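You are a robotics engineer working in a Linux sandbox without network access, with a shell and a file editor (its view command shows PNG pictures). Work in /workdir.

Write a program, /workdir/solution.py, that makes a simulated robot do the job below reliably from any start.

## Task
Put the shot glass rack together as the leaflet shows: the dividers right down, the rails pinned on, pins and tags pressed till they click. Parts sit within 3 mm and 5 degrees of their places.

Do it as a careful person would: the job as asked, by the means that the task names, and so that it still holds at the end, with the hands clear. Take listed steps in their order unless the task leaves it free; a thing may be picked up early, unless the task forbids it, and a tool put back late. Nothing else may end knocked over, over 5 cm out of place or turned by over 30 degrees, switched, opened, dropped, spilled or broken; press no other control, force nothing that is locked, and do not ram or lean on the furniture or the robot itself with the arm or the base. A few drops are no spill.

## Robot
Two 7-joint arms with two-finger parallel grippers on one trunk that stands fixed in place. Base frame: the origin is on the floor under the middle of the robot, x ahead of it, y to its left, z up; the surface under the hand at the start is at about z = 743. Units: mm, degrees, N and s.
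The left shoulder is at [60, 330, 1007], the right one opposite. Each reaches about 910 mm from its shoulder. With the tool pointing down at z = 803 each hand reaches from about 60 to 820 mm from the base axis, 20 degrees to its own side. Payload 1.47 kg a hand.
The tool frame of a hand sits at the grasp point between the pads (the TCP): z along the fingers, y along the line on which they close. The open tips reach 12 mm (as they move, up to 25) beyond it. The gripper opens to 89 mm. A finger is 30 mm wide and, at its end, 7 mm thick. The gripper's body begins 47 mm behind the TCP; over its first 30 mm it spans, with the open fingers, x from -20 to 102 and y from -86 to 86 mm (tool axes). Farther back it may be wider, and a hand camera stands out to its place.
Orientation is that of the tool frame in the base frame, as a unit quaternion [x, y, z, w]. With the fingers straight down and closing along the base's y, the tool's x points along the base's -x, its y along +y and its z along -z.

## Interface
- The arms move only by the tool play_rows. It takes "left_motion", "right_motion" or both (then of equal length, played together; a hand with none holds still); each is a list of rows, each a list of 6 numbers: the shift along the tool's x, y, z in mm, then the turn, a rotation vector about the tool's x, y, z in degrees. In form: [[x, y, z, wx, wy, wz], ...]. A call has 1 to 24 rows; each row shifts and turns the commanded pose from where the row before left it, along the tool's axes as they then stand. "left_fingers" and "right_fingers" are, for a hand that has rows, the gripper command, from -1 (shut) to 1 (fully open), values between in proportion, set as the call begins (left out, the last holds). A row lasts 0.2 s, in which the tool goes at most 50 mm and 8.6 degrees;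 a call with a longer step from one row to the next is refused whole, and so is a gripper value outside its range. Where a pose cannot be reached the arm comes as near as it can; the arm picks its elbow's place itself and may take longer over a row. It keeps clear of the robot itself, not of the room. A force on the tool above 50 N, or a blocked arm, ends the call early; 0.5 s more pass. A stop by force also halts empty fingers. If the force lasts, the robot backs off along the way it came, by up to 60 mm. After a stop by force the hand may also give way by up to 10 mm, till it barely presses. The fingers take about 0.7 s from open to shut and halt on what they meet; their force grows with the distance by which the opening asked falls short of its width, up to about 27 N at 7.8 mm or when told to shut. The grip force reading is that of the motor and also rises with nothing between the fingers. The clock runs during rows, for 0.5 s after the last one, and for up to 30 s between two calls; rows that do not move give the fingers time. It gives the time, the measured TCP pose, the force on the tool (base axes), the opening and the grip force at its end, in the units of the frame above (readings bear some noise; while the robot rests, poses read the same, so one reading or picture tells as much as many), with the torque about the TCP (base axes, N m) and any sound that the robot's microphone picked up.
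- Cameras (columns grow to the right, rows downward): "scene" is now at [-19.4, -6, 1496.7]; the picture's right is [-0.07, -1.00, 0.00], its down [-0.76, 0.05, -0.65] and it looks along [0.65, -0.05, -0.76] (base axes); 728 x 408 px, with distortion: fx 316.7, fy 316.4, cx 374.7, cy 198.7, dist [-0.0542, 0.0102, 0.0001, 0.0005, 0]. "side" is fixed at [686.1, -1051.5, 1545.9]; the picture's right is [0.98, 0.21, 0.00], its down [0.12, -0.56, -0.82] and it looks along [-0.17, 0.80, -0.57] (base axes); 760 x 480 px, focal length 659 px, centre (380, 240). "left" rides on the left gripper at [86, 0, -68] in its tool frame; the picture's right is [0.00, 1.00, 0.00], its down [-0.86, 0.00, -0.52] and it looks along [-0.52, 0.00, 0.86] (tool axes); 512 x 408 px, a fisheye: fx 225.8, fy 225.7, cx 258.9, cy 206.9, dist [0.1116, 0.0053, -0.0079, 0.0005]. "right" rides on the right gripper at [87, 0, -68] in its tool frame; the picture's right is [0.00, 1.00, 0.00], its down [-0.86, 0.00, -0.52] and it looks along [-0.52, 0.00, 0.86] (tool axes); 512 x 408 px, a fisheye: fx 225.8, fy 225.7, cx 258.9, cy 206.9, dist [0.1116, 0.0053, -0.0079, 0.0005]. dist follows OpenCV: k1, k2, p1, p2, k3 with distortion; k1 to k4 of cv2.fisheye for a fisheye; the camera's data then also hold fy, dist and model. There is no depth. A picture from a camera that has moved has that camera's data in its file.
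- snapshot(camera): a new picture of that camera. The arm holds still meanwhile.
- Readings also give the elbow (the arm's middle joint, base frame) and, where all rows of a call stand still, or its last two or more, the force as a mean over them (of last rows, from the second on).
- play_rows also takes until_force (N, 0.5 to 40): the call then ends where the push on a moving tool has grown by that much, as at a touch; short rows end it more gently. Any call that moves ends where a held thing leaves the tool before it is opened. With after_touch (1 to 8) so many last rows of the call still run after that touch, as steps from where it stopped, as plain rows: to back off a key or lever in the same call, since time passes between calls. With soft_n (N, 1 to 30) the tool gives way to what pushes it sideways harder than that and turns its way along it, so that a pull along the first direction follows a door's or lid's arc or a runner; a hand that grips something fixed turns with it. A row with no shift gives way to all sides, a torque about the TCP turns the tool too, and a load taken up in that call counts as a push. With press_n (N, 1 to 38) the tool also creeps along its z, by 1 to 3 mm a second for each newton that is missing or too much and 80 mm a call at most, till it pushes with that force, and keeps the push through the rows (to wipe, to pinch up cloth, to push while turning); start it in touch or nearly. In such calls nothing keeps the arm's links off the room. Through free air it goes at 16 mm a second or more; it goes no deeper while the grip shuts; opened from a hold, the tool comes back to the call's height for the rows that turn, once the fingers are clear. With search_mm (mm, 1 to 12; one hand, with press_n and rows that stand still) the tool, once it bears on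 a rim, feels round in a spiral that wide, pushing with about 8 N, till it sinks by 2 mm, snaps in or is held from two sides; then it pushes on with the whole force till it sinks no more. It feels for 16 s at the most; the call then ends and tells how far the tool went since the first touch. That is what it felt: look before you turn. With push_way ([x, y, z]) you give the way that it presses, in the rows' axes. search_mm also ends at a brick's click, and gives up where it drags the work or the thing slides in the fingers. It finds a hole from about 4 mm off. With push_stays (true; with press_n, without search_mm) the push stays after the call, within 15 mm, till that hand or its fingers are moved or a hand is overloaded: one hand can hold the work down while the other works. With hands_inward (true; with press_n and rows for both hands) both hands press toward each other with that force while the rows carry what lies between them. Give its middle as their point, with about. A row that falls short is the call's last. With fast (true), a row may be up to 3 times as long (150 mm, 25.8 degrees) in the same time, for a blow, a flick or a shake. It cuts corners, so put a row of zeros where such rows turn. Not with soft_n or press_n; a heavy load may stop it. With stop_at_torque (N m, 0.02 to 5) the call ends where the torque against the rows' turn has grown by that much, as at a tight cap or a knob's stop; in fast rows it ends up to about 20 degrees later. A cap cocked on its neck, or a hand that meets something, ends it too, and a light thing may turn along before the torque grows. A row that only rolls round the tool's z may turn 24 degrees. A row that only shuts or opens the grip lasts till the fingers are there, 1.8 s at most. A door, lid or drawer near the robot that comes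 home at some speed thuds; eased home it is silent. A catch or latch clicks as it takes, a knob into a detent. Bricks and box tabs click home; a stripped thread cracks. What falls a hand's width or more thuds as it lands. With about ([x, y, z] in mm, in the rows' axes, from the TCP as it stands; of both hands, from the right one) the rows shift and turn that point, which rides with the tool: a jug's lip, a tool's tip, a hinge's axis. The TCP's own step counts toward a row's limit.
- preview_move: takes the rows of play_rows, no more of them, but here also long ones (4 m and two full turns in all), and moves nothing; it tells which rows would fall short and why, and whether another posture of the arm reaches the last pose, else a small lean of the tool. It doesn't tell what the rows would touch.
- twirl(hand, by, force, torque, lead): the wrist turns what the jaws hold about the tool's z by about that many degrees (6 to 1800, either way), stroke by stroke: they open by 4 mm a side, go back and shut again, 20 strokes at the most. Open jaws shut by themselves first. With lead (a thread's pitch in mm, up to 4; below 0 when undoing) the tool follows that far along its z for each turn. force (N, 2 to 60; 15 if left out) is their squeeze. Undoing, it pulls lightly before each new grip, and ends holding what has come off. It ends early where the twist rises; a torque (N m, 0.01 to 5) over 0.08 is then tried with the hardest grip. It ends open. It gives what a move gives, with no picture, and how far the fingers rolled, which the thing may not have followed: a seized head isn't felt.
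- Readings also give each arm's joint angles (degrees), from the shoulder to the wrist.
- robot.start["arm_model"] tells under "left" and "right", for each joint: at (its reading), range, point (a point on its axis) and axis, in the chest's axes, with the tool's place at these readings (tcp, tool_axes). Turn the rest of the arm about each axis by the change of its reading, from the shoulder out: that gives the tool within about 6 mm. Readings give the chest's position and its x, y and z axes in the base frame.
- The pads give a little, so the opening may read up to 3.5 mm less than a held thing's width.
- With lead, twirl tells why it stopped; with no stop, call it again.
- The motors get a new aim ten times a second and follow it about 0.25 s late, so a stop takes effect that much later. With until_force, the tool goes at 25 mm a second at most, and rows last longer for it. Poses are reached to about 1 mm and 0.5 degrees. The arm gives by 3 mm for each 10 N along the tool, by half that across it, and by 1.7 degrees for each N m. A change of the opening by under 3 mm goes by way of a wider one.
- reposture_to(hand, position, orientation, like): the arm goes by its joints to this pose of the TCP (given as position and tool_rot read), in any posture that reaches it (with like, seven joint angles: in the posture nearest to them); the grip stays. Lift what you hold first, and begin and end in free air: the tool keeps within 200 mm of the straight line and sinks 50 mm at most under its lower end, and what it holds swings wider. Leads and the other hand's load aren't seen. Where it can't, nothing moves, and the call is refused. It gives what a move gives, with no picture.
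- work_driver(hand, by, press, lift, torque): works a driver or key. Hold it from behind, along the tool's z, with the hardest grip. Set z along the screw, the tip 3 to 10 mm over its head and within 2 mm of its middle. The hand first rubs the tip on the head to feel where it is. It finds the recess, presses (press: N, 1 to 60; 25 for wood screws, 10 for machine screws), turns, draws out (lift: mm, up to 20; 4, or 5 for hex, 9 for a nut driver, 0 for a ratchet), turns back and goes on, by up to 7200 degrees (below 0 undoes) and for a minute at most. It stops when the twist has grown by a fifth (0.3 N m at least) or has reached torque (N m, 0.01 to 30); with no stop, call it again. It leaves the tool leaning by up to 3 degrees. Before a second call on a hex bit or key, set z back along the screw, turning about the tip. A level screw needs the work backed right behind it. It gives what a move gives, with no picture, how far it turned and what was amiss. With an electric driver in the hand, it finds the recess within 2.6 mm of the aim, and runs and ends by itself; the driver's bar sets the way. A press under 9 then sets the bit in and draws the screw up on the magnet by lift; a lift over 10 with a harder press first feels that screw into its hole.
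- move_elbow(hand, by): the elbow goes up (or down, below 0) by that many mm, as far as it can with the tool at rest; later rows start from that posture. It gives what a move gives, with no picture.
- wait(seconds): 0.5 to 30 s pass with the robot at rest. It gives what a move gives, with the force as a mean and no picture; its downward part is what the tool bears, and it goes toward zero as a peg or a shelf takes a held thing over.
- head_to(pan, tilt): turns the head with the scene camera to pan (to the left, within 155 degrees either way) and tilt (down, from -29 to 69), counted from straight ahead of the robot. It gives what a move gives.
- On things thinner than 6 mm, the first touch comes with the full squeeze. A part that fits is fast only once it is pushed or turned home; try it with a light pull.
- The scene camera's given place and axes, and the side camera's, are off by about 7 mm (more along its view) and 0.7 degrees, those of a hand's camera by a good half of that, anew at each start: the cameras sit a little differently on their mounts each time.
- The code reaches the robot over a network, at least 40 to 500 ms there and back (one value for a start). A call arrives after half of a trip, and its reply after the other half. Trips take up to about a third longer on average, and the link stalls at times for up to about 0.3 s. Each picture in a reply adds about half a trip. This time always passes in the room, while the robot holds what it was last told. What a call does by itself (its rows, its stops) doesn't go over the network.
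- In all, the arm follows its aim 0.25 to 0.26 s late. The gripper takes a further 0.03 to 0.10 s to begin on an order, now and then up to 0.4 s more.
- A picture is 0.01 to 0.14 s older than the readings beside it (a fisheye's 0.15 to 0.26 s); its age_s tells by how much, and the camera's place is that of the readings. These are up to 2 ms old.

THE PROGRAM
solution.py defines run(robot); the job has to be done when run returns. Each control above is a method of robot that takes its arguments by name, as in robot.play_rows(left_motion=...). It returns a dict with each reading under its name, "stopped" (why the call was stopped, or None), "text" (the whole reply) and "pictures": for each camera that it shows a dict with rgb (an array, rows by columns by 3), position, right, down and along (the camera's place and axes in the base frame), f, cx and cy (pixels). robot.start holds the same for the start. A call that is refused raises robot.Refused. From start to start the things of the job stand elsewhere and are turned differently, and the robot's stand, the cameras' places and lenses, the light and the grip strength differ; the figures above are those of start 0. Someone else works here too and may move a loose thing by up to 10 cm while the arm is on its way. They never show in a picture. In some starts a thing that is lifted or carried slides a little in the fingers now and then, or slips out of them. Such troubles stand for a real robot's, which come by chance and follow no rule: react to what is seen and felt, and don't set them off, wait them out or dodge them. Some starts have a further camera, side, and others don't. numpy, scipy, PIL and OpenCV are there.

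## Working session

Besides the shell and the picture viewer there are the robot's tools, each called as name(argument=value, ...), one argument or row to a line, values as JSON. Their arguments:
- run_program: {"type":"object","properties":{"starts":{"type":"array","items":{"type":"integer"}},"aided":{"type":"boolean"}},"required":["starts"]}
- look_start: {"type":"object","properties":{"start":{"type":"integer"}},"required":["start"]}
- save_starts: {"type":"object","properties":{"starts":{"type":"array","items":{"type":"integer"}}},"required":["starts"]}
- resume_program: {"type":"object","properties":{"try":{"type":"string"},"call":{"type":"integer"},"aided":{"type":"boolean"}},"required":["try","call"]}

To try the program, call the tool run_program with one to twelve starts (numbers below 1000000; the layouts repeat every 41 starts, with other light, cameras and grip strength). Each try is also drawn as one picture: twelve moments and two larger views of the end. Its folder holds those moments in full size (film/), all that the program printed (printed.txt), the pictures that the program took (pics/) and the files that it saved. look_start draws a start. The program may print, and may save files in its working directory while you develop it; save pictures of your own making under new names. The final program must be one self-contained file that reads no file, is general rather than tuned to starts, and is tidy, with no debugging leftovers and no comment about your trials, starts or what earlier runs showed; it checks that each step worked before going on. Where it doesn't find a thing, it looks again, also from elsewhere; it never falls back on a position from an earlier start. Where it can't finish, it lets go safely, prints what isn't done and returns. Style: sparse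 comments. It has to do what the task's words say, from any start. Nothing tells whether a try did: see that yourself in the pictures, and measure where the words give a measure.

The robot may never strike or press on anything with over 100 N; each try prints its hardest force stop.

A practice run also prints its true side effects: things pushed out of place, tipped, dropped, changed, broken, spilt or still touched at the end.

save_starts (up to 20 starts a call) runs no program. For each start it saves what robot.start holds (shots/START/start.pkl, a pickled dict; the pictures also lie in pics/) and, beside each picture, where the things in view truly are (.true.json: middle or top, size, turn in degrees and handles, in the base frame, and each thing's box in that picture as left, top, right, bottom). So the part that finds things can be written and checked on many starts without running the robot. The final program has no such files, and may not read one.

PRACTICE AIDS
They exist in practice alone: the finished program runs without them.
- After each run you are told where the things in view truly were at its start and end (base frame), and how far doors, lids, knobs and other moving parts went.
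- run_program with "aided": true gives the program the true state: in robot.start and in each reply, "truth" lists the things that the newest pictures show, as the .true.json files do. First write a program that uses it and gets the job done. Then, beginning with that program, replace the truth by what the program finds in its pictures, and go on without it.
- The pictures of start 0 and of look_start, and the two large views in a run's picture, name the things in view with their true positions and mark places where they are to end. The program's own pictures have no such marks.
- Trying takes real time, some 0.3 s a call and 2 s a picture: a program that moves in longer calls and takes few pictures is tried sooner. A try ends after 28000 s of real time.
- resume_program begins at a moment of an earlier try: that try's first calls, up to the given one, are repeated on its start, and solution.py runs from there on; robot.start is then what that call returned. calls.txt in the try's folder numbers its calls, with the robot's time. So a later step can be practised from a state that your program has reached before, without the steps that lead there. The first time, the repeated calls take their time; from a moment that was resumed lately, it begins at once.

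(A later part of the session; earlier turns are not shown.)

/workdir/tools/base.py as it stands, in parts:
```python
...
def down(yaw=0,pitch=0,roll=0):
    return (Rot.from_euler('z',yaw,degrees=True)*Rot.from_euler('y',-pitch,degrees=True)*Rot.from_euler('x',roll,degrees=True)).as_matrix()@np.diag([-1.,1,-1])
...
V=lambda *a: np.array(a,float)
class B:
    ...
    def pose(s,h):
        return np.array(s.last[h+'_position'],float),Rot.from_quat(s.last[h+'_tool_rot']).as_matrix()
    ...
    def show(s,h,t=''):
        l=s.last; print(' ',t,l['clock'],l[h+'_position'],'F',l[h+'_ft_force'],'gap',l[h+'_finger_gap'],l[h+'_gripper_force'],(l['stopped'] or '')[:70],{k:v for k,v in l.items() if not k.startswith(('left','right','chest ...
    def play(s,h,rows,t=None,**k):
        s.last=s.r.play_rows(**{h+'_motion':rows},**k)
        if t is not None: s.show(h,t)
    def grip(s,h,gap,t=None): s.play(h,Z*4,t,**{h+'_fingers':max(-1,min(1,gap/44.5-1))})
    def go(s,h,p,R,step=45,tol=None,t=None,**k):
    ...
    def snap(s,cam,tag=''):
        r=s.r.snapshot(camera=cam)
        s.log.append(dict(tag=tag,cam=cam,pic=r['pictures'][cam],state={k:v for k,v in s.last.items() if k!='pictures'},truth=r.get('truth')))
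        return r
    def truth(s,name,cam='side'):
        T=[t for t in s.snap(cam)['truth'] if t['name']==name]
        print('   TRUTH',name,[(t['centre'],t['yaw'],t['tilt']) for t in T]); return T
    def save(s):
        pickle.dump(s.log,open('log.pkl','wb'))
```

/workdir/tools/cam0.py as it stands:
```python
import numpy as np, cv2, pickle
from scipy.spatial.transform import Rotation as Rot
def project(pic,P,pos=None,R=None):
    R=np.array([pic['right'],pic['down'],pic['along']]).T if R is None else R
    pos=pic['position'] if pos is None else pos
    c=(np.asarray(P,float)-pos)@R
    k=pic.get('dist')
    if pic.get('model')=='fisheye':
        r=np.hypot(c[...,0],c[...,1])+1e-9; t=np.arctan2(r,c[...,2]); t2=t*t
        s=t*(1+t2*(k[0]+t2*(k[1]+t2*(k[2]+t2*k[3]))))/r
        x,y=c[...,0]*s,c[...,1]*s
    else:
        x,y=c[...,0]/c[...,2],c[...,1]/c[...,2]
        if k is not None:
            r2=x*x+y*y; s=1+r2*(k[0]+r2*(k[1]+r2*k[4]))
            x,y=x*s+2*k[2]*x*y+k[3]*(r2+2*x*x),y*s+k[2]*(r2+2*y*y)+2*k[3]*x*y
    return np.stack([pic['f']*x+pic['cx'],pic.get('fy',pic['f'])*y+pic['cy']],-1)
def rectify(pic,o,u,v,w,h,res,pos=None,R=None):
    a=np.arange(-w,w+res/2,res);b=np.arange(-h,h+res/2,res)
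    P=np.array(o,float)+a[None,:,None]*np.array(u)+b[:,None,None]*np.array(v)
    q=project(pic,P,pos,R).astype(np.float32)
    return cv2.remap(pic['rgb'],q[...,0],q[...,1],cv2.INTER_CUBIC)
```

View /workdir/runs/006_start0/film.png

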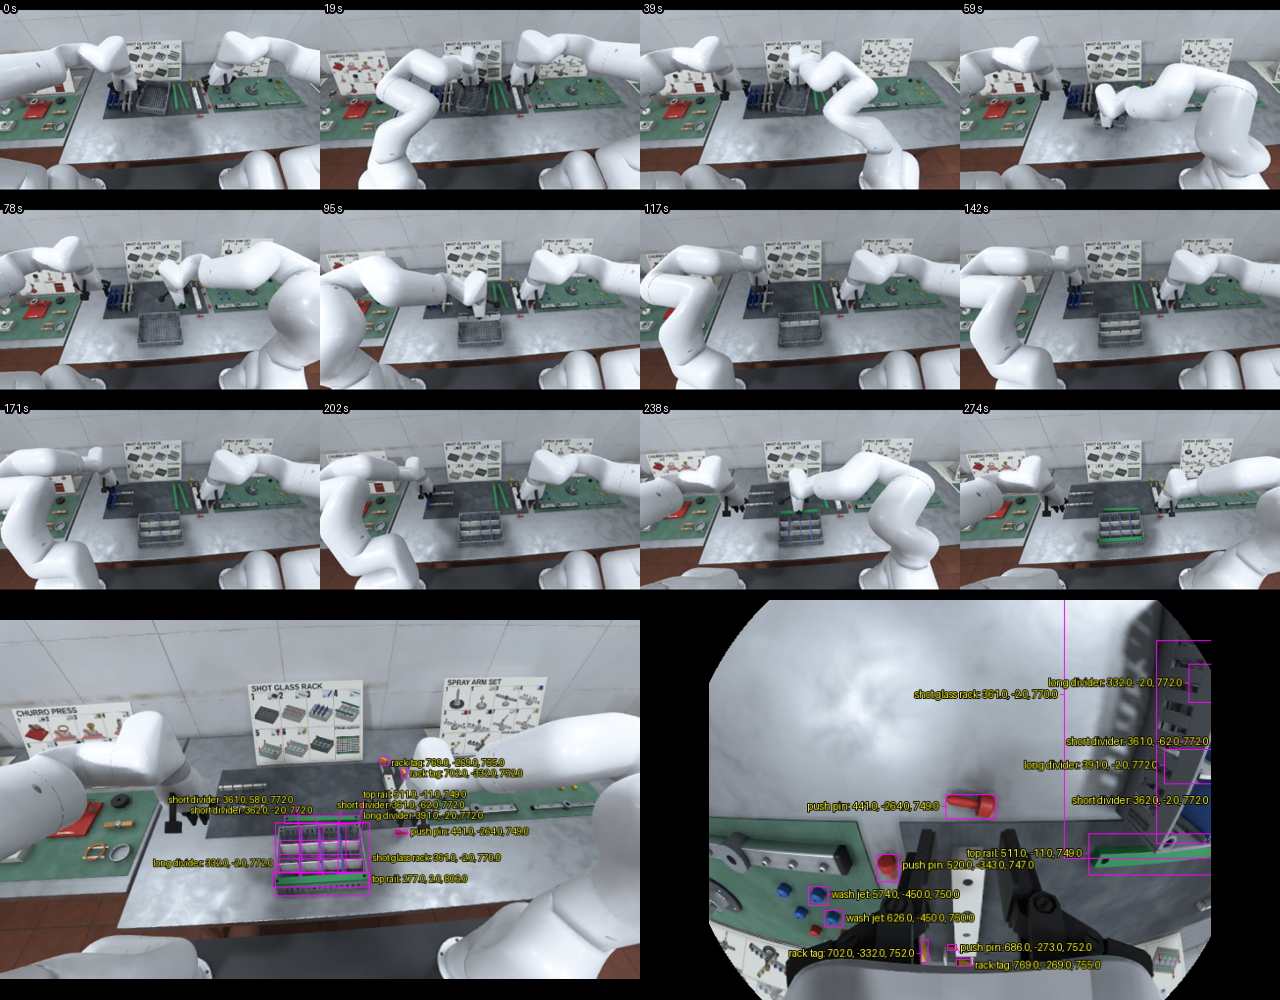

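```bash
cd /workdir; awk '$2>189 && $2<197' runs/006_start0/calls.txt; cat tools/base.py > solution.py; cat >> solution.py <<'E'
def run(robot):
    b=B(robot); h='right'; L='left'
    try:
        b.play(L,Z,'start')
        c=V(362,-2,0)
        for y,off,yaw in [(339,V(0,60,0),0)]:
            b.go(L,V(619,y,860),down(0),tol=1); b.grip(L,20)
            b.go(L,V(619,y,802),down(0),step=20); b.grip(L,0,'shut')
            b.go(L,V(619,y,880),down(0),step=20)
            b.go(L,c+off+[0,0,870],down(yaw),tol=0.8)
            b.play(L,[[0,0,5,0,0,0]]*16,'insert',until_force=12)
            b.grip(L,20); p,R=b.pose(L); b.go(L,p+[0,0,80],R); b.truth('short divider',L)
        c=V(*b.truth('shot glass rack',L)[0]['centre']); c[2]=0
        b.go(L,V(400,300,950),down(0))
        for p,yaw,off in [(V(621,-120,0),-1,V(84.5,0,0)),(V(623,-176,0),7,V(-84.5,0,0))]:
            b.go(h,p+[0,0,830],down(yaw),tol=1); b.grip(h,34)
            b.go(h,p+[0,0,772],down(yaw),step=20); b.grip(h,0,'shut')
            b.go(h,p+[0,0,860],down(yaw),step=20)
            b.go(h,c+off+[0,0,840],down(-90),tol=0.8)
            b.play(h,[[0,0,2,0,0,0]]*16,'place',until_force=4)
            b.grip(h,34); p,R=b.pose(h); b.go(h,p+[0,0,80],R); b.truth('top rail',h)
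        # pin at (441,-264): head toward +y
        b.go(h,V(441,-264,830),down(0)); b.snap(h,'pin')
        b.go(h,V(441,-264,830),down(78)) if 0 else None
        d=V(np.cos(np.radians(78)),np.sin(np.radians(78)),0)
        b.snap(h,'pin')
    finally: b.save()
E
python3 - <<'E'
import sys; sys.path.insert(0,'/workdir/tools')
from cam0 import *
L=pickle.load(open('/workdir/runs/004_start0/log.pkl','rb'))
o=[rectify(L[i]['pic'],c,[0,-1,0],[-1,0,0],30,30,0.15) for i,c in [(19,[441,-264,749]),(20,[441,-264,749]),(20,[520,-343,748]),(24,[637,-345,748]),(24,[686,-273,752])]]
o2=[]
for i,c,a in [(24,[702,-332,752.5],92),(24,[769,-269,755.5],130),(21,[702,-332,752.5],2)]:
    a=np.radians(a); n=np.array([np.cos(a),np.sin(a),0]); 
    s=np.sign(n@(L[i]['pic']['position']-c)); 
    o2.append(rectify(L[i]['pic'],np.array(c)+s*n*(5 if i==24 else 15),[-n[1],n[0],0],[0,0,-1],30,30,0.15))
o2.append(rectify(L[17]['pic'],[510,-150,755],[0,-1,0],[-1,0,0],60,60,0.3))
o2.append(rectify(L[24]['pic'],[680,-275,768],[0,-1,0],[-1,0,0],90,90,0.45))
top=np.vstack([np.hstack(o),np.hstack(o2)])
d=rectify(L[15]['pic'],[619,193.5,770],[1,0,0],[0,0,-1],150.3,36,0.15)
cv2.imwrite('/workdir/view/a.png',np.vstack([top,d[:,:top.shape[1]]])[...,::-1])
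E
```

```text
119 189.3 s play_rows
120 190.3 s play_rows
121 192.0 s play_rows
122 193.4 s play_rows
123 193.4 s snapshot
124 196.7 s play_rows
```

View /workdir/view/a.png

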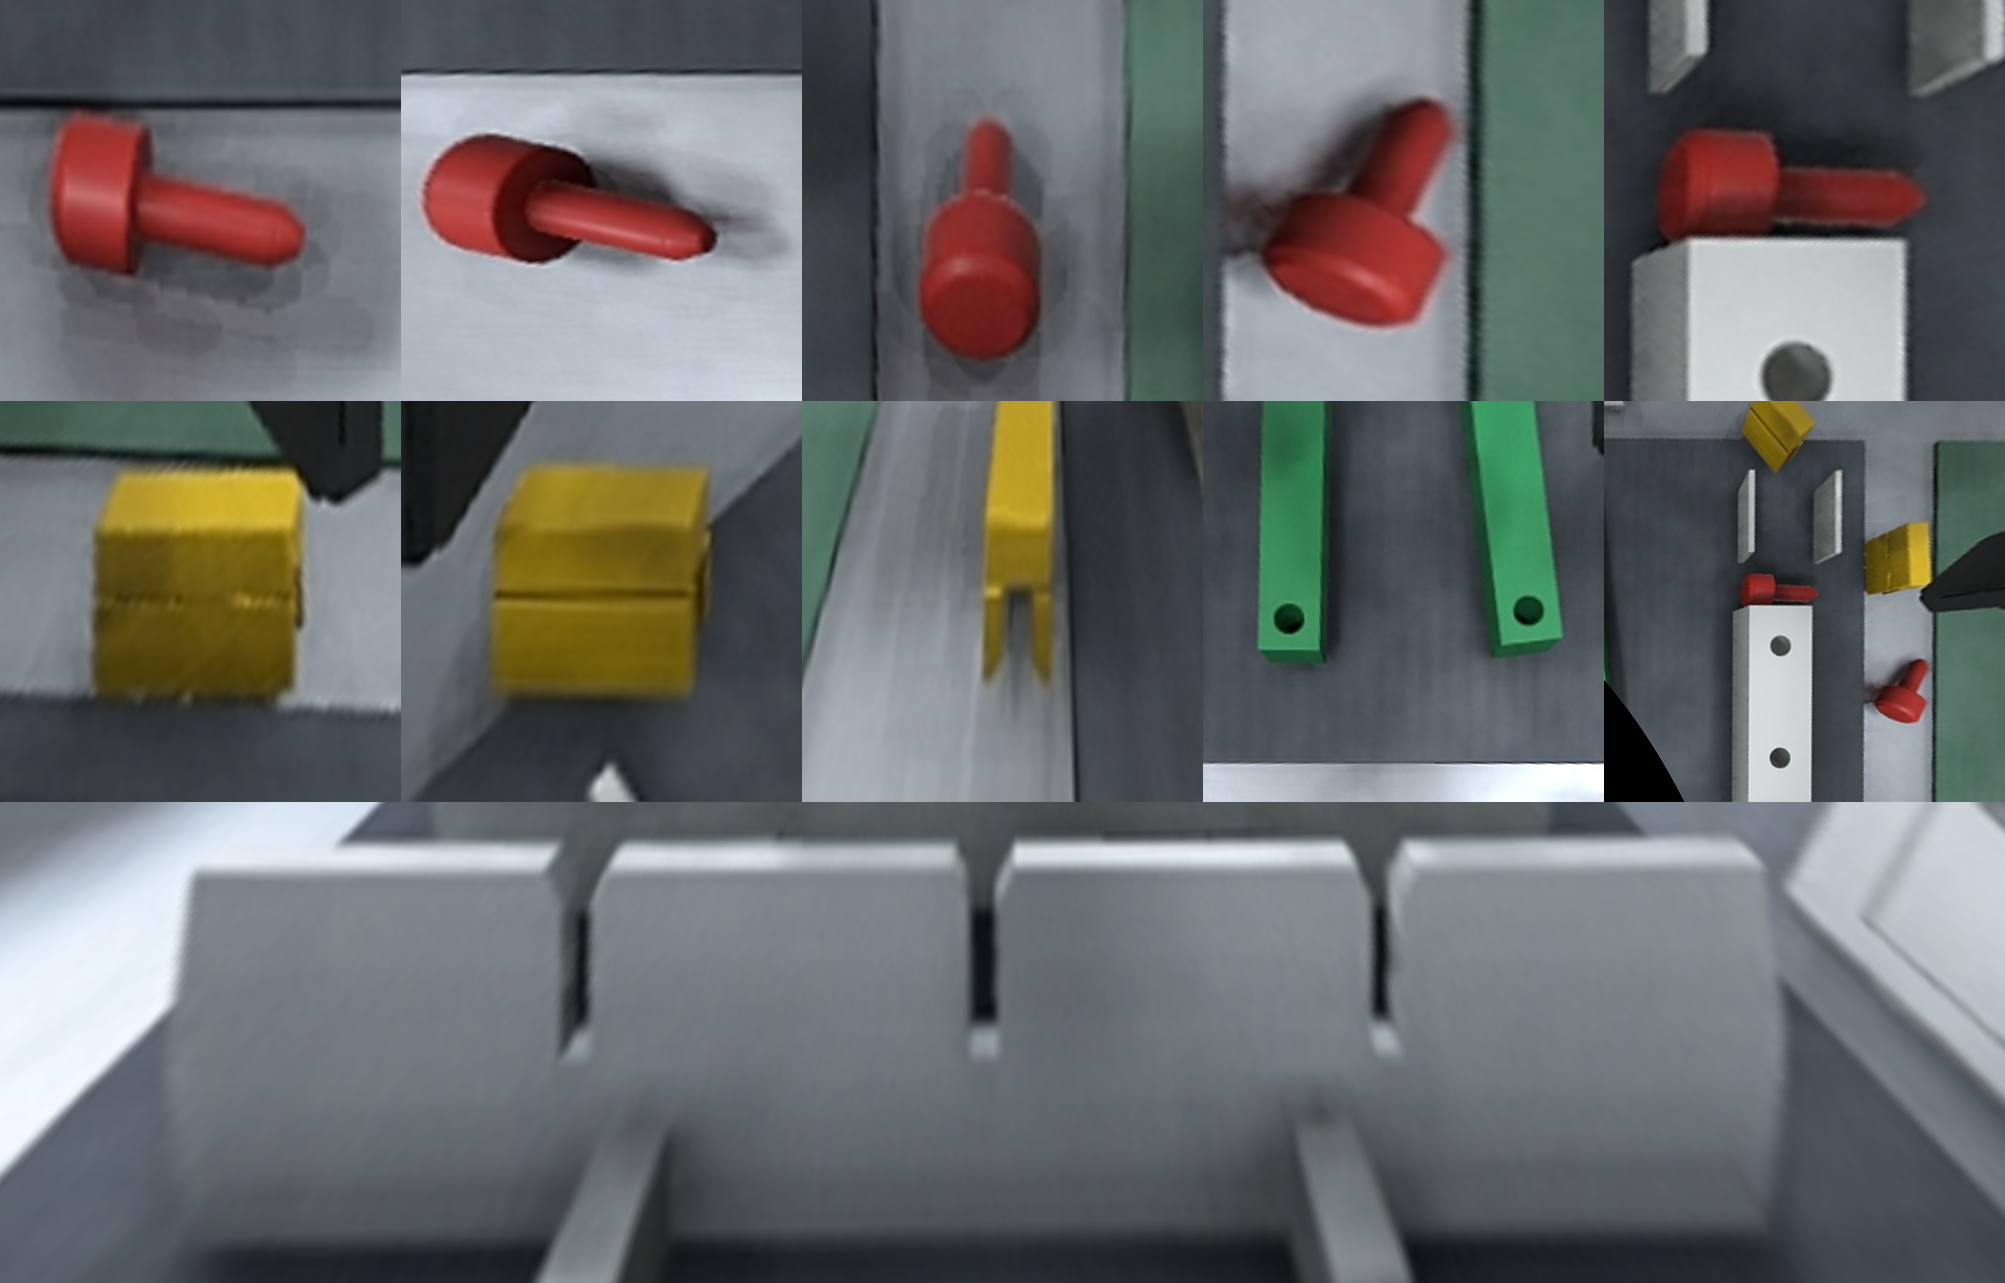

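```bash
cd /workdir
cat tools/base.py > solution.py; cat >> solution.py <<'E'
def run(robot):
    b=B(robot); h='right'; L='left'
    try:
        b.play(L,Z,'start')
        c=V(362,-2,0)
        for y,off,yaw in [(339,V(0,60,0),0)]:
            b.go(L,V(619,y,860),down(0),tol=1); b.grip(L,20)
            b.go(L,V(619,y,802),down(0),step=20); b.grip(L,0,'shut')
            b.go(L,V(619,y,880),down(0),step=20)
            b.go(L,c+off+[0,0,870],down(yaw),tol=0.8)
            b.play(L,[[0,0,5,0,0,0]]*16,'insert',until_force=12)
            b.grip(L,20); p,R=b.pose(L); b.go(L,p+[0,0,80],R); b.truth('short divider',L)
        c=V(*b.truth('shot glass rack',L)[0]['centre']); c[2]=0
        b.go(L,V(400,300,950),down(0))
        for p,yaw,off in [(V(621,-120,0),-1,V(84.5,0,0)),(V(623,-176,0),7,V(-84.5,0,0))]:
            b.go(h,p+[0,0,830],down(yaw),tol=1); b.grip(h,34)
            b.go(h,p+[0,0,772],down(yaw),step=20); b.grip(h,0,'shut')
            b.go(h,p+[0,0,860],down(yaw),step=20)
            b.go(h,c+off+[0,0,840],down(-90),tol=0.8)
            b.play(h,[[0,0,2,0,0,0]]*16,'place',until_force=4)
            b.grip(h,34); p,R=b.pose(h); b.go(h,p+[0,0,80],R); T=b.truth('top rail',h)
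        rails=sorted([V(*t['centre']) for t in T],key=lambda p:p[0])
        for (p,yaw,tilt),hole in [((V(520,-343,747),-179,77),rails[0]+[0,115,0]),((V(441,-264,749),-282,90),rails[1]+[0,-115,0])]:
            b.go(h,V(500,-300,860),down(-150)); b.grip(h,22)
            d=down(yaw)[:,0]; g=p+d*12; g[2]=766.5
            b.go(h,V(500,-300,860),down(-200))
            b.go(h,g+[0,0,30],down(yaw),tol=0.8); b.snap(h,'pin')
            b.go(h,g,down(yaw),step=10); b.grip(h,0,'shut'); p0,R0=b.pose(h)
            ax=-V(np.sin(np.radians(tilt)),0,np.cos(np.radians(tilt)))
            top=R0.T@(p-p0)+ax*18.5; top[1]=0
            b.go(h,g+[0,0,80],down(yaw),step=20); b.snap(h,'pinheld')
            b.go(h,V(560,-100,900),down(-270))
            b.go(h,V(560,0,880),down(-270,45),tol=1,t='giver')
            p1,R1=b.pose(h); T1=p1+R1@top; a=R1@V(-1,0,0)
            RL=down(0,0,-45); print(RL[:,2],a)
            b.go(L,T1+a*70,RL,tol=1,t='recv'); b.grip(L,32); b.snap(L,'pass'); b.snap(h,'pass'); b.snap('side')
            b.go(L,T1+a*15.5,RL,step=10,tol=1,t='recv in'); b.snap(L,'pass'); b.snap(h,'pass'); b.snap('side'); b.snap('scene')
            b.grip(L,0,'recv shut'); b.show(h); b.grip(h,24,'giver open'); b.show(L)
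            b.go(L,T1+a*80,RL,step=20); b.snap(L,'pinheld2'); b.snap(h,'pinheld2')
            b.go(h,V(560,-200,900),down(-270)); 
            b.go(L,hole+[0,0,90],down(0)); b.truth('push pin',L); print(b.pose(L)[0])
            b.go(L,hole+[0,0,6+25+27.5+4],down(0),tol=0.7); b.snap(L,'over')
            for i in range(9):
                b.play(L,[[0,0,2,0,0,0]]*2+Z,'push')
            b.play(L,[[0,0,1,0,0,0]]*12,'press',until_force=30); print(b.last['text'][-300:])
            b.grip(L,34); p,R=b.pose(L); b.go(L,p+[0,0,80],R); b.truth('push pin',L)
            b.go(L,V(450,250,950),down(0))
        b.go(h,V(600,-300,900),down(-150)); b.go(h,V(702,-332,820),down(2),tol=1); b.grip(h,24)
        b.go(h,V(702,-332,781),down(2),step=10); b.grip(h,0,'shut'); b.go(h,V(702,-332,860),down(2))
        c=V(*b.truth('shot glass rack')[0]['centre']); c[2]=0
        b.go(h,c+[0,-122,846],down(0),tol=0.7); b.snap(h,'tag')
        for i in range(8):
            b.play(h,[[0,0,1.5,0,0,0]]*2+Z,'push')
        b.play(h,[[0,0,1,0,0,0]]*12,'press',until_force=30)
        b.grip(h,24); p,R=b.pose(h); b.go(h,p+[0,0,80],R); b.truth('rack tag',h)
    finally: b.save()
E
```

```text
(no output)
```

resume_program(
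  try="006_start0",
  call=122,
  aided=true,
)

```text
start 0: the program ran to its end; ended at 440 s after 178 calls; force stops 0; side effects: none; picture: runs/007_start0/film.png
truly, at the start (base frame, mm): shot glass rack middle [608.0, 26.0, 773.0], turned -13.0 degrees; long divider middle [619.0, 195.0, 770.0], turned 0.0 degrees; long divider middle [619.0, 231.0, 770.0], turned 0.0 degrees; short divider middle [619.0, 267.0, 770.0], turned 0.0 degrees; short divider middle [619.0, 303.0, 770.0], turned 0.0 degrees; short divider middle [619.0, 339.0, 770.0], turned 0.0 degrees; top rail middle [621.0, -120.0, 749.0], turned -1.0 degrees; top rail middle [623.0, -176.0, 749.0], turned 7.0 degrees; push pin middle [441.0, -264.0, 749.0], turned 168.0 degrees; push pin middle [520.0, -343.0, 747.0], turned -89.0 degrees; push pin middle [637.0, -345.0, 747.0], turned -131.0 degrees; push pin middle [686.0, -273.0, 752.0], turned 178.0 degrees; rack tag middle [769.0, -269.0, 755.0], turned 130.0 degrees; rack tag middle [702.0, -332.0, 752.0], turned 92.0 degrees; wash jet middle [574.0, -450.0, 750.0], turned -90.0 degrees; wash jet middle [626.0, -450.0, 750.0], turned -90.0 degrees
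truly, at the end (base frame, mm): shot glass rack middle [360.0, 1.0, 770.0], turned 90.0 degrees; long divider middle [390.0, 1.0, 772.0], turned 90.0 degrees; long divider middle [330.0, 1.0, 772.0], turned 90.0 degrees; short divider middle [360.0, 1.0, 772.0], turned 0.0 degrees; short divider middle [361.0, -59.0, 772.0], turned 0.0 degrees; short divider middle [360.0, 61.0, 772.0], turned 0.0 degrees; top rail middle [445.0, 0.0, 806.0], turned -90.0 degrees; top rail middle [274.0, 0.0, 806.0], turned -90.0 degrees; push pin middle [473.0, -115.0, 755.0], turned -52.0 degrees; push pin middle [275.0, 115.0, 806.0], turned -169.0 degrees; push pin middle [637.0, -345.0, 747.0], turned -131.0 degrees; push pin middle [686.0, -273.0, 752.0], turned 178.0 degrees; rack tag middle [769.0, -269.0, 755.0], turned 130.0 degrees; rack tag middle [360.0, -121.0, 798.0], turned 90.0 degrees; drip dish middle [419.0, 615.0, 751.0], turned -90.0 degrees; wash jet middle [574.0, -450.0, 750.0], turned -90.0 degrees
 -112.7, 872.9] F [-0.7, 1.1, 0.0] gap 17.9 26.6  
  push 382.6 [450.4, -113.0, 868.9] F [-1.1, 0.2, 0.0] gap 17.9 27.3  
  push 383.8 [449.9, -112.5, 865.0] F [0.2, -0.1, 1.5] gap 17.9 27.5  
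  push 385.0 [449.9, -112.8, 864.9] F [-0.8, 1.7, 6.4] gap 17.9 26.5  
  push 386.1 [450.1, -113.3, 864.7] F [-1.0, 4.6, 11.5] gap 17.9 27.1  
  push 387.3 [450.4, -114.5, 864.4] F [-1.0, 2.9, 19.7] gap 17.9 26.4  
  push 388.5 [452.2, -114.7, 862.8] F [1.1, 3.2, 21.8] gap 17.9 26.8  
  push 389.7 [451.8, -114.2, 858.1] F [0.9, 3.4, 21.2] gap 17.7 27.2  
  push 390.9 [452.3, -114.3, 855.3] F [1.2, 2.0, 22.3] gap 17.7 26.9  
  press 393.8 [451.7, -115.5, 843.2] F [1.7, 2.9, 21.3] gap 17.1 27.0  
joint angles: [20.6, 12.4, -6.4, 113.4, 1.6, 54.1, 103.7]
right_elbow: [168.5, -293.8, 1282.9]
left joints allow a turn about the tool's z of: [80.0, -270.0]
chest position: [-0.3, 0.2, 1006.9]
chest axes: [[1.0, 0.0, 0.0003], [0.0, 1.0, -0.0001], [-0.0003, 0.0001, 1.0]]
head pan, tilt: [-4.1, 49.5]
  None go left it0 err [ -0.5   2.3 -40.5] [ 0.3  0.5 -0. ] 396.9 [451.0, -113.1, 882.9] F [-0.4, -0.5, -0.6] gap 33.7 0.3  
   TRUTH push pin [([474.0, -116.0, 757.0], -28.0, 111), ([275.0, 113.0, 806.0], -169.0, 0), ([637.0, -345.0, 747.0], -131.0, 77), ([686.0, -273.0, 752.0], 178.0, 90)]
  None go right it1 err [-0.1  0.5 -0.2] [-0.1  0.1  0.3] 409.9 [701.9, -331.5, 819.8] F [0.2, 0.1, -0.6] gap 23.5 0.2  
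  shut 414.7 [703.5, -330.3, 781.2] F [0.4, -0.8, 0.5] gap 10.5 26.9  
   TRUTH shot glass rack [([361.0, -1.0, 770.0], 91.0, 0)]
  None go right it4 err [ 0.1  0.2 -0.4] [ 0.3 -0.2 -0.1] 424.0 [361.1, -122.8, 845.6] F [-0.3, 0.0, 0.8] gap 10.0 27.7  
  push 425.3 [361.2, -122.3, 843.2] F [1.1, 0.5, 0.3] gap 10.0 27.4  
  push 426.5 [361.2, -123.1, 839.5] F [-0.2, 0.3, -0.2] gap 10.0 26.6  
  push 427.7 [361.0, -122.7, 837.0] F [0.3, -1.2, 0.4] gap 10.0 27.0  
  push 428.9 [360.9, -122.6, 833.7] F [0.4, -0.3, -0.5] gap 10.0 27.1  
  push 430.1 [361.3, -122.8, 830.5] F [-0.1, -0.8, 0.2] gap 10.0 26.7  
  push 431.2 [361.0, -122.1, 827.2] F [-0.1, -1.2, -0.6] gap 10.0 27.3  {'heard': 'snap'}
  push 432.4 [361.2, -122.1, 827.1] F [-2.2, -3.4, 5.5] gap 10.0 27.0  
  push 433.6 [361.5, -121.8, 827.0] F [-3.7, -4.1, 13.0] gap 10.5 27.0  
  press 436.6 [362.7, -120.8, 823.6] F [-0.4, -0.4, 1.2] gap 9.8 26.8 stopped in row 12 (right hand): the force on the tool changed by as mu {'heard': 'pop'}
   TRUTH rack tag [([769.0, -269.0, 755.0], 130.0, 0), ([360.0, -121.0, 798.0], 90.0, 0)]
```

```bash
cd /workdir/runs/007_start0; sed -n '12,60p' printed.txt | cut -c1-200 | grep -v '^left_\|^right_\|^chest\|^head\|^joint'; python3 - <<'E'
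import pickle,cv2,numpy as np
L=pickle.load(open('log.pkl','rb'))
print([(i,l['tag'],l['cam']) for i,l in enumerate(L)])
ims=[cv2.resize(L[i]['pic']['rgb'],(600,450) if L[i]['cam'] in('left','right') else None,fx=1,fy=1,interpolation=cv2.INTER_CUBIC) for i in range(len(L))]
def c(i):
    im=ims[i]
    if im.shape[1]!=600: im=cv2.resize(im[:,80:680],(600,450))
    return im
sel=[6,7,9,10,11,13,14,16,len(L)-2]
cv2.imwrite('/workdir/view/a.png',np.vstack([np.hstack([c(i) for i in sel[k:k+3]]) for k in (0,3,6)])[...,::-1])
E
```

```text
   TRUTH top rail [([446.0, -2.0, 806.0], -90.0, 0), ([623.0, -176.0, 749.0], 7.0, 0)]
  None go right it1 err [-0.3 -0.6 -0.3] [-0.2 -0.2  0.1] 248.2 [622.7, -176.6, 829.7] F [-0.1, -0.5, -0.8] gap 33.9 0.0  
  shut 252.9 [623.4, -176.9, 772.4] F [0.1, 0.1, 0.3] gap 19.2 26.8  
  None go right it4 err [-0.3  0.4 -0.2] [-0.1  0.2  0.3] 263.4 [276.2, -0.6, 839.8] F [0.5, -0.2, -1.0] gap 18.7 27.6  
  place 265.6 [275.6, -1.0, 829.7] F [-0.5, 0.2, 1.1] gap 18.7 26.8 stopped in row 8 (right hand): the force on the tool changed by as muc 
   TRUTH top rail [([446.0, -2.0, 806.0], -90.0, 0), ([275.0, -1.0, 806.0], -90.0, 0)]
  None go right it1 err [ 0.  -0.6  0. ] [-0.2 -0.  -0.2] 278.2 [532.0, -343.4, 796.5] F [-0.4, -0.2, -0.6] gap 22.0 0.1  
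  shut 281.7 [532.7, -343.0, 766.6] F [0.4, 0.3, -0.4] gap 8.0 27.4  
  giver go right it1 err [ 0.3  0.1 -0.9] [-0.1  0.2 -0. ] 290.5 [560.3, 0.1, 879.1] F [0.4, -0.5, 1.3] gap 8.0 27.0  
[ 0.         -0.70710678 -0.70710678] [0.00238717 0.70837771 0.70582953]
  recv go left it1 err [0.9 0.1 0.4] [-0.1  0.   0. ] 294.1 [561.4, 82.4, 939.6] F [0.1, 0.1, -1.1] gap 19.9 0.1  
  recv in go left it2 err [-0.5  0.5 -0. ] [-0.3  0.1 -0.1] 300.6 [559.9, 44.2, 900.7] F [-0.4, -0.7, 0.4] gap 31.9 0.0  
  recv shut 302.8 [559.9, 44.3, 900.6] F [0.5, 0.0, -0.5] gap 18.8 27.0  
   302.8 [560.3, 0.0, 879.2] F [-0.8, -0.3, -0.3] gap 8.0 26.8  
  giver open 304.6 [560.3, 0.0, 879.2] F [0.9, 0.0, 0.1] gap 24.3 0.1  
   304.6 [559.8, 44.2, 900.7] F [0.1, 0.2, 0.0] gap 18.8 26.7  
   TRUTH push pin [([441.0, -264.0, 749.0], 168.0, 90), ([277.0, 117.0, 863.0], -171.0, 10), ([637.0, -345.0, 747.0], -131.0, 77), ([686.0, -273.0, 752.0], 178.0, 90)]
[276.7 115.1 897. ]
  None go left it0 err [-0.4  0.   0. ] [-0.2 -0.2 -0.2] 312.4 [274.6, 114.0, 868.5] F [0.8, 0.5, 0.1] gap 18.5 26.7  
  push 313.7 [272.1, 113.5, 864.5] F [1.3, 0.9, 1.0] gap 18.5 26.5  
  push 314.9 [272.3, 113.1, 864.3] F [-0.9, 0.9, 7.6] gap 18.5 26.8  
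  push 316.1 [272.5, 112.2, 864.3] F [-1.1, 2.4, 14.3] gap 18.5 26.8  
  push 317.3 [275.2, 109.9, 863.0] F [-0.7, 0.9, 20.5] gap 18.9 27.0  
  push 318.4 [272.2, 113.0, 852.2] F [-0.1, 0.8, 6.7] gap 18.2 26.8  
  push 319.6 [273.0, 111.6, 851.9] F [-0.6, 3.0, 15.8] gap 18.2 26.7  
  push 320.8 [274.1, 110.6, 851.5] F [0.6, 3.3, 19.3] gap 18.2 27.0  
  push 322.0 [273.4, 112.3, 843.3] F [3.2, 1.2, 10.2] gap 17.5 26.8  
  push 323.2 [273.9, 112.1, 839.4] F [1.2, 2.3, 13.3] gap 17.5 26.9  {'heard': 'snap'}
  press 326.5 [274.5, 112.5, 837.0] F [-2.4, 2.1, 1.9] gap 17.5 27.1 stopped in row 12 (left hand): the force on the tool changed by as muc 
0]
stopped in row 12 (left hand): the force on the tool changed by as much as was asked; the commanded pose now lies on the row's line, as far along as the tool got
   TRUTH push pin [([441.0, -264.0, 749.0], 168.0, 90), ([275.0, 113.0, 805.0], -169.0, 0), ([637.0, -345.0, 747.0], -131.0, 77), ([686.0, -273.0, 752.0], 178.0, 90)]
  None go right it3 err [ 0.3 -0.1  0. ] [-0.3 -0.1 -0. ] 346.8 [438.8, -275.8, 796.5] F [0.5, 0.1, 0.6] gap 22.1 0.0  
  shut 350.3 [439.8, -276.1, 766.0] F [-0.1, 0.3, 1.2] gap 7.6 27.5  
  giver go right it1 err [-0.6 -0.5 -0.6] [-0.   0.2  0.2] 357.7 [559.4, -0.5, 879.4] F [-0.4, -0.5, 0.3] gap 7.6 27.0  
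[ 0.         -0.70710678 -0.70710678] [3.15851550e-04 7.07455496e-01 7.06757824e-01]
  recv go left it1 err [ 0.7 -0.6  0.1] [-0.  -0.1  0. ] 361.1 [560.1, 82.1, 938.4] F [0.1, -0.1, -1.0] gap 33.7 0.1  
  recv in go left it1 err [-0.5 -0.4 -0. ] [-0.   0.   0.1] 366.2 [558.8, 43.7, 899.8] F [0.1, 0.1, 0.8] gap 31.5 0.0  
  recv shut 368.2 [559.3, 44.0, 900.1] F [0.9, -0.4, 0.0] gap 17.9 27.1  
   368.2 [559.6, -0.8, 879.3] F [0.9, -0.6, -0.5] gap 7.6 27.0  
  giver open 369.8 [559.6, -0.8, 879.3] F [-0.1, 0.6, 0.0] gap 23.5 0.0  
   369.8 [559.3, 44.0, 900.0] F [-0.4, -1.2, -0.1] gap 17.9 27.3  
   TRUTH push pin [([447.0, -114.0, 863.0], -172.0, 1), ([275.0, 113.0, 805.0], -169.0, 0), ([637.0, -345.0, 747.0], -131.0, 77), ([686.0, -273.0, 752.0], 178.0, 90)]
[ 445.3 -114.6  896.8]
  None go left it4 err [2.5 3.6 9.6] [-0.5  0.   0.6] 380.1 [448.5, -113.4, 878.1] F [-0.5, -1.0, 0.7] gap 17.9 27.3  
  push 381.4 [450.4, -112.7, 872.9] F [-0.7, 1.1, 0.0] gap 17.9 26.6  
[(0, '', 'left'), (1, '', 'left'), (2, '', 'right'), (3, '', 'right'), (4, 'pin', 'right'), (5, 'pinheld', 'right'), (6, 'pass', 'left'), (7, 'pass', 'right'), (8, '', 'side'), (9, 'pass', 'left'), (10, 'pass', 'right'), (11, '', 'side'), (12, '', 'scene'), (13, 'pinheld2', 'left'), (14, 'pinheld2', 'right'), (15, '', 'left'), (16, 'over', 'left'), (17, '', 'left'), (18, 'pin', 'right'), (19, 'pinheld', 'right'), (20, 'pass', 'left'), (21, 'pass', 'right'), (22, '', 'side'), (23, 'pass', 'left'), (24, 'pass', 'right'), (25, '', 'side'), (26, '', 'scene'), (27, 'pinheld2', 'left'), (28, 'pinheld2', 'right'), (29, '', 'left'), (30, 'over', 'left'), (31, '', 'left'), (32, '', 'side'), (33, 'tag', 'right'), (34, '', 'right')]
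```

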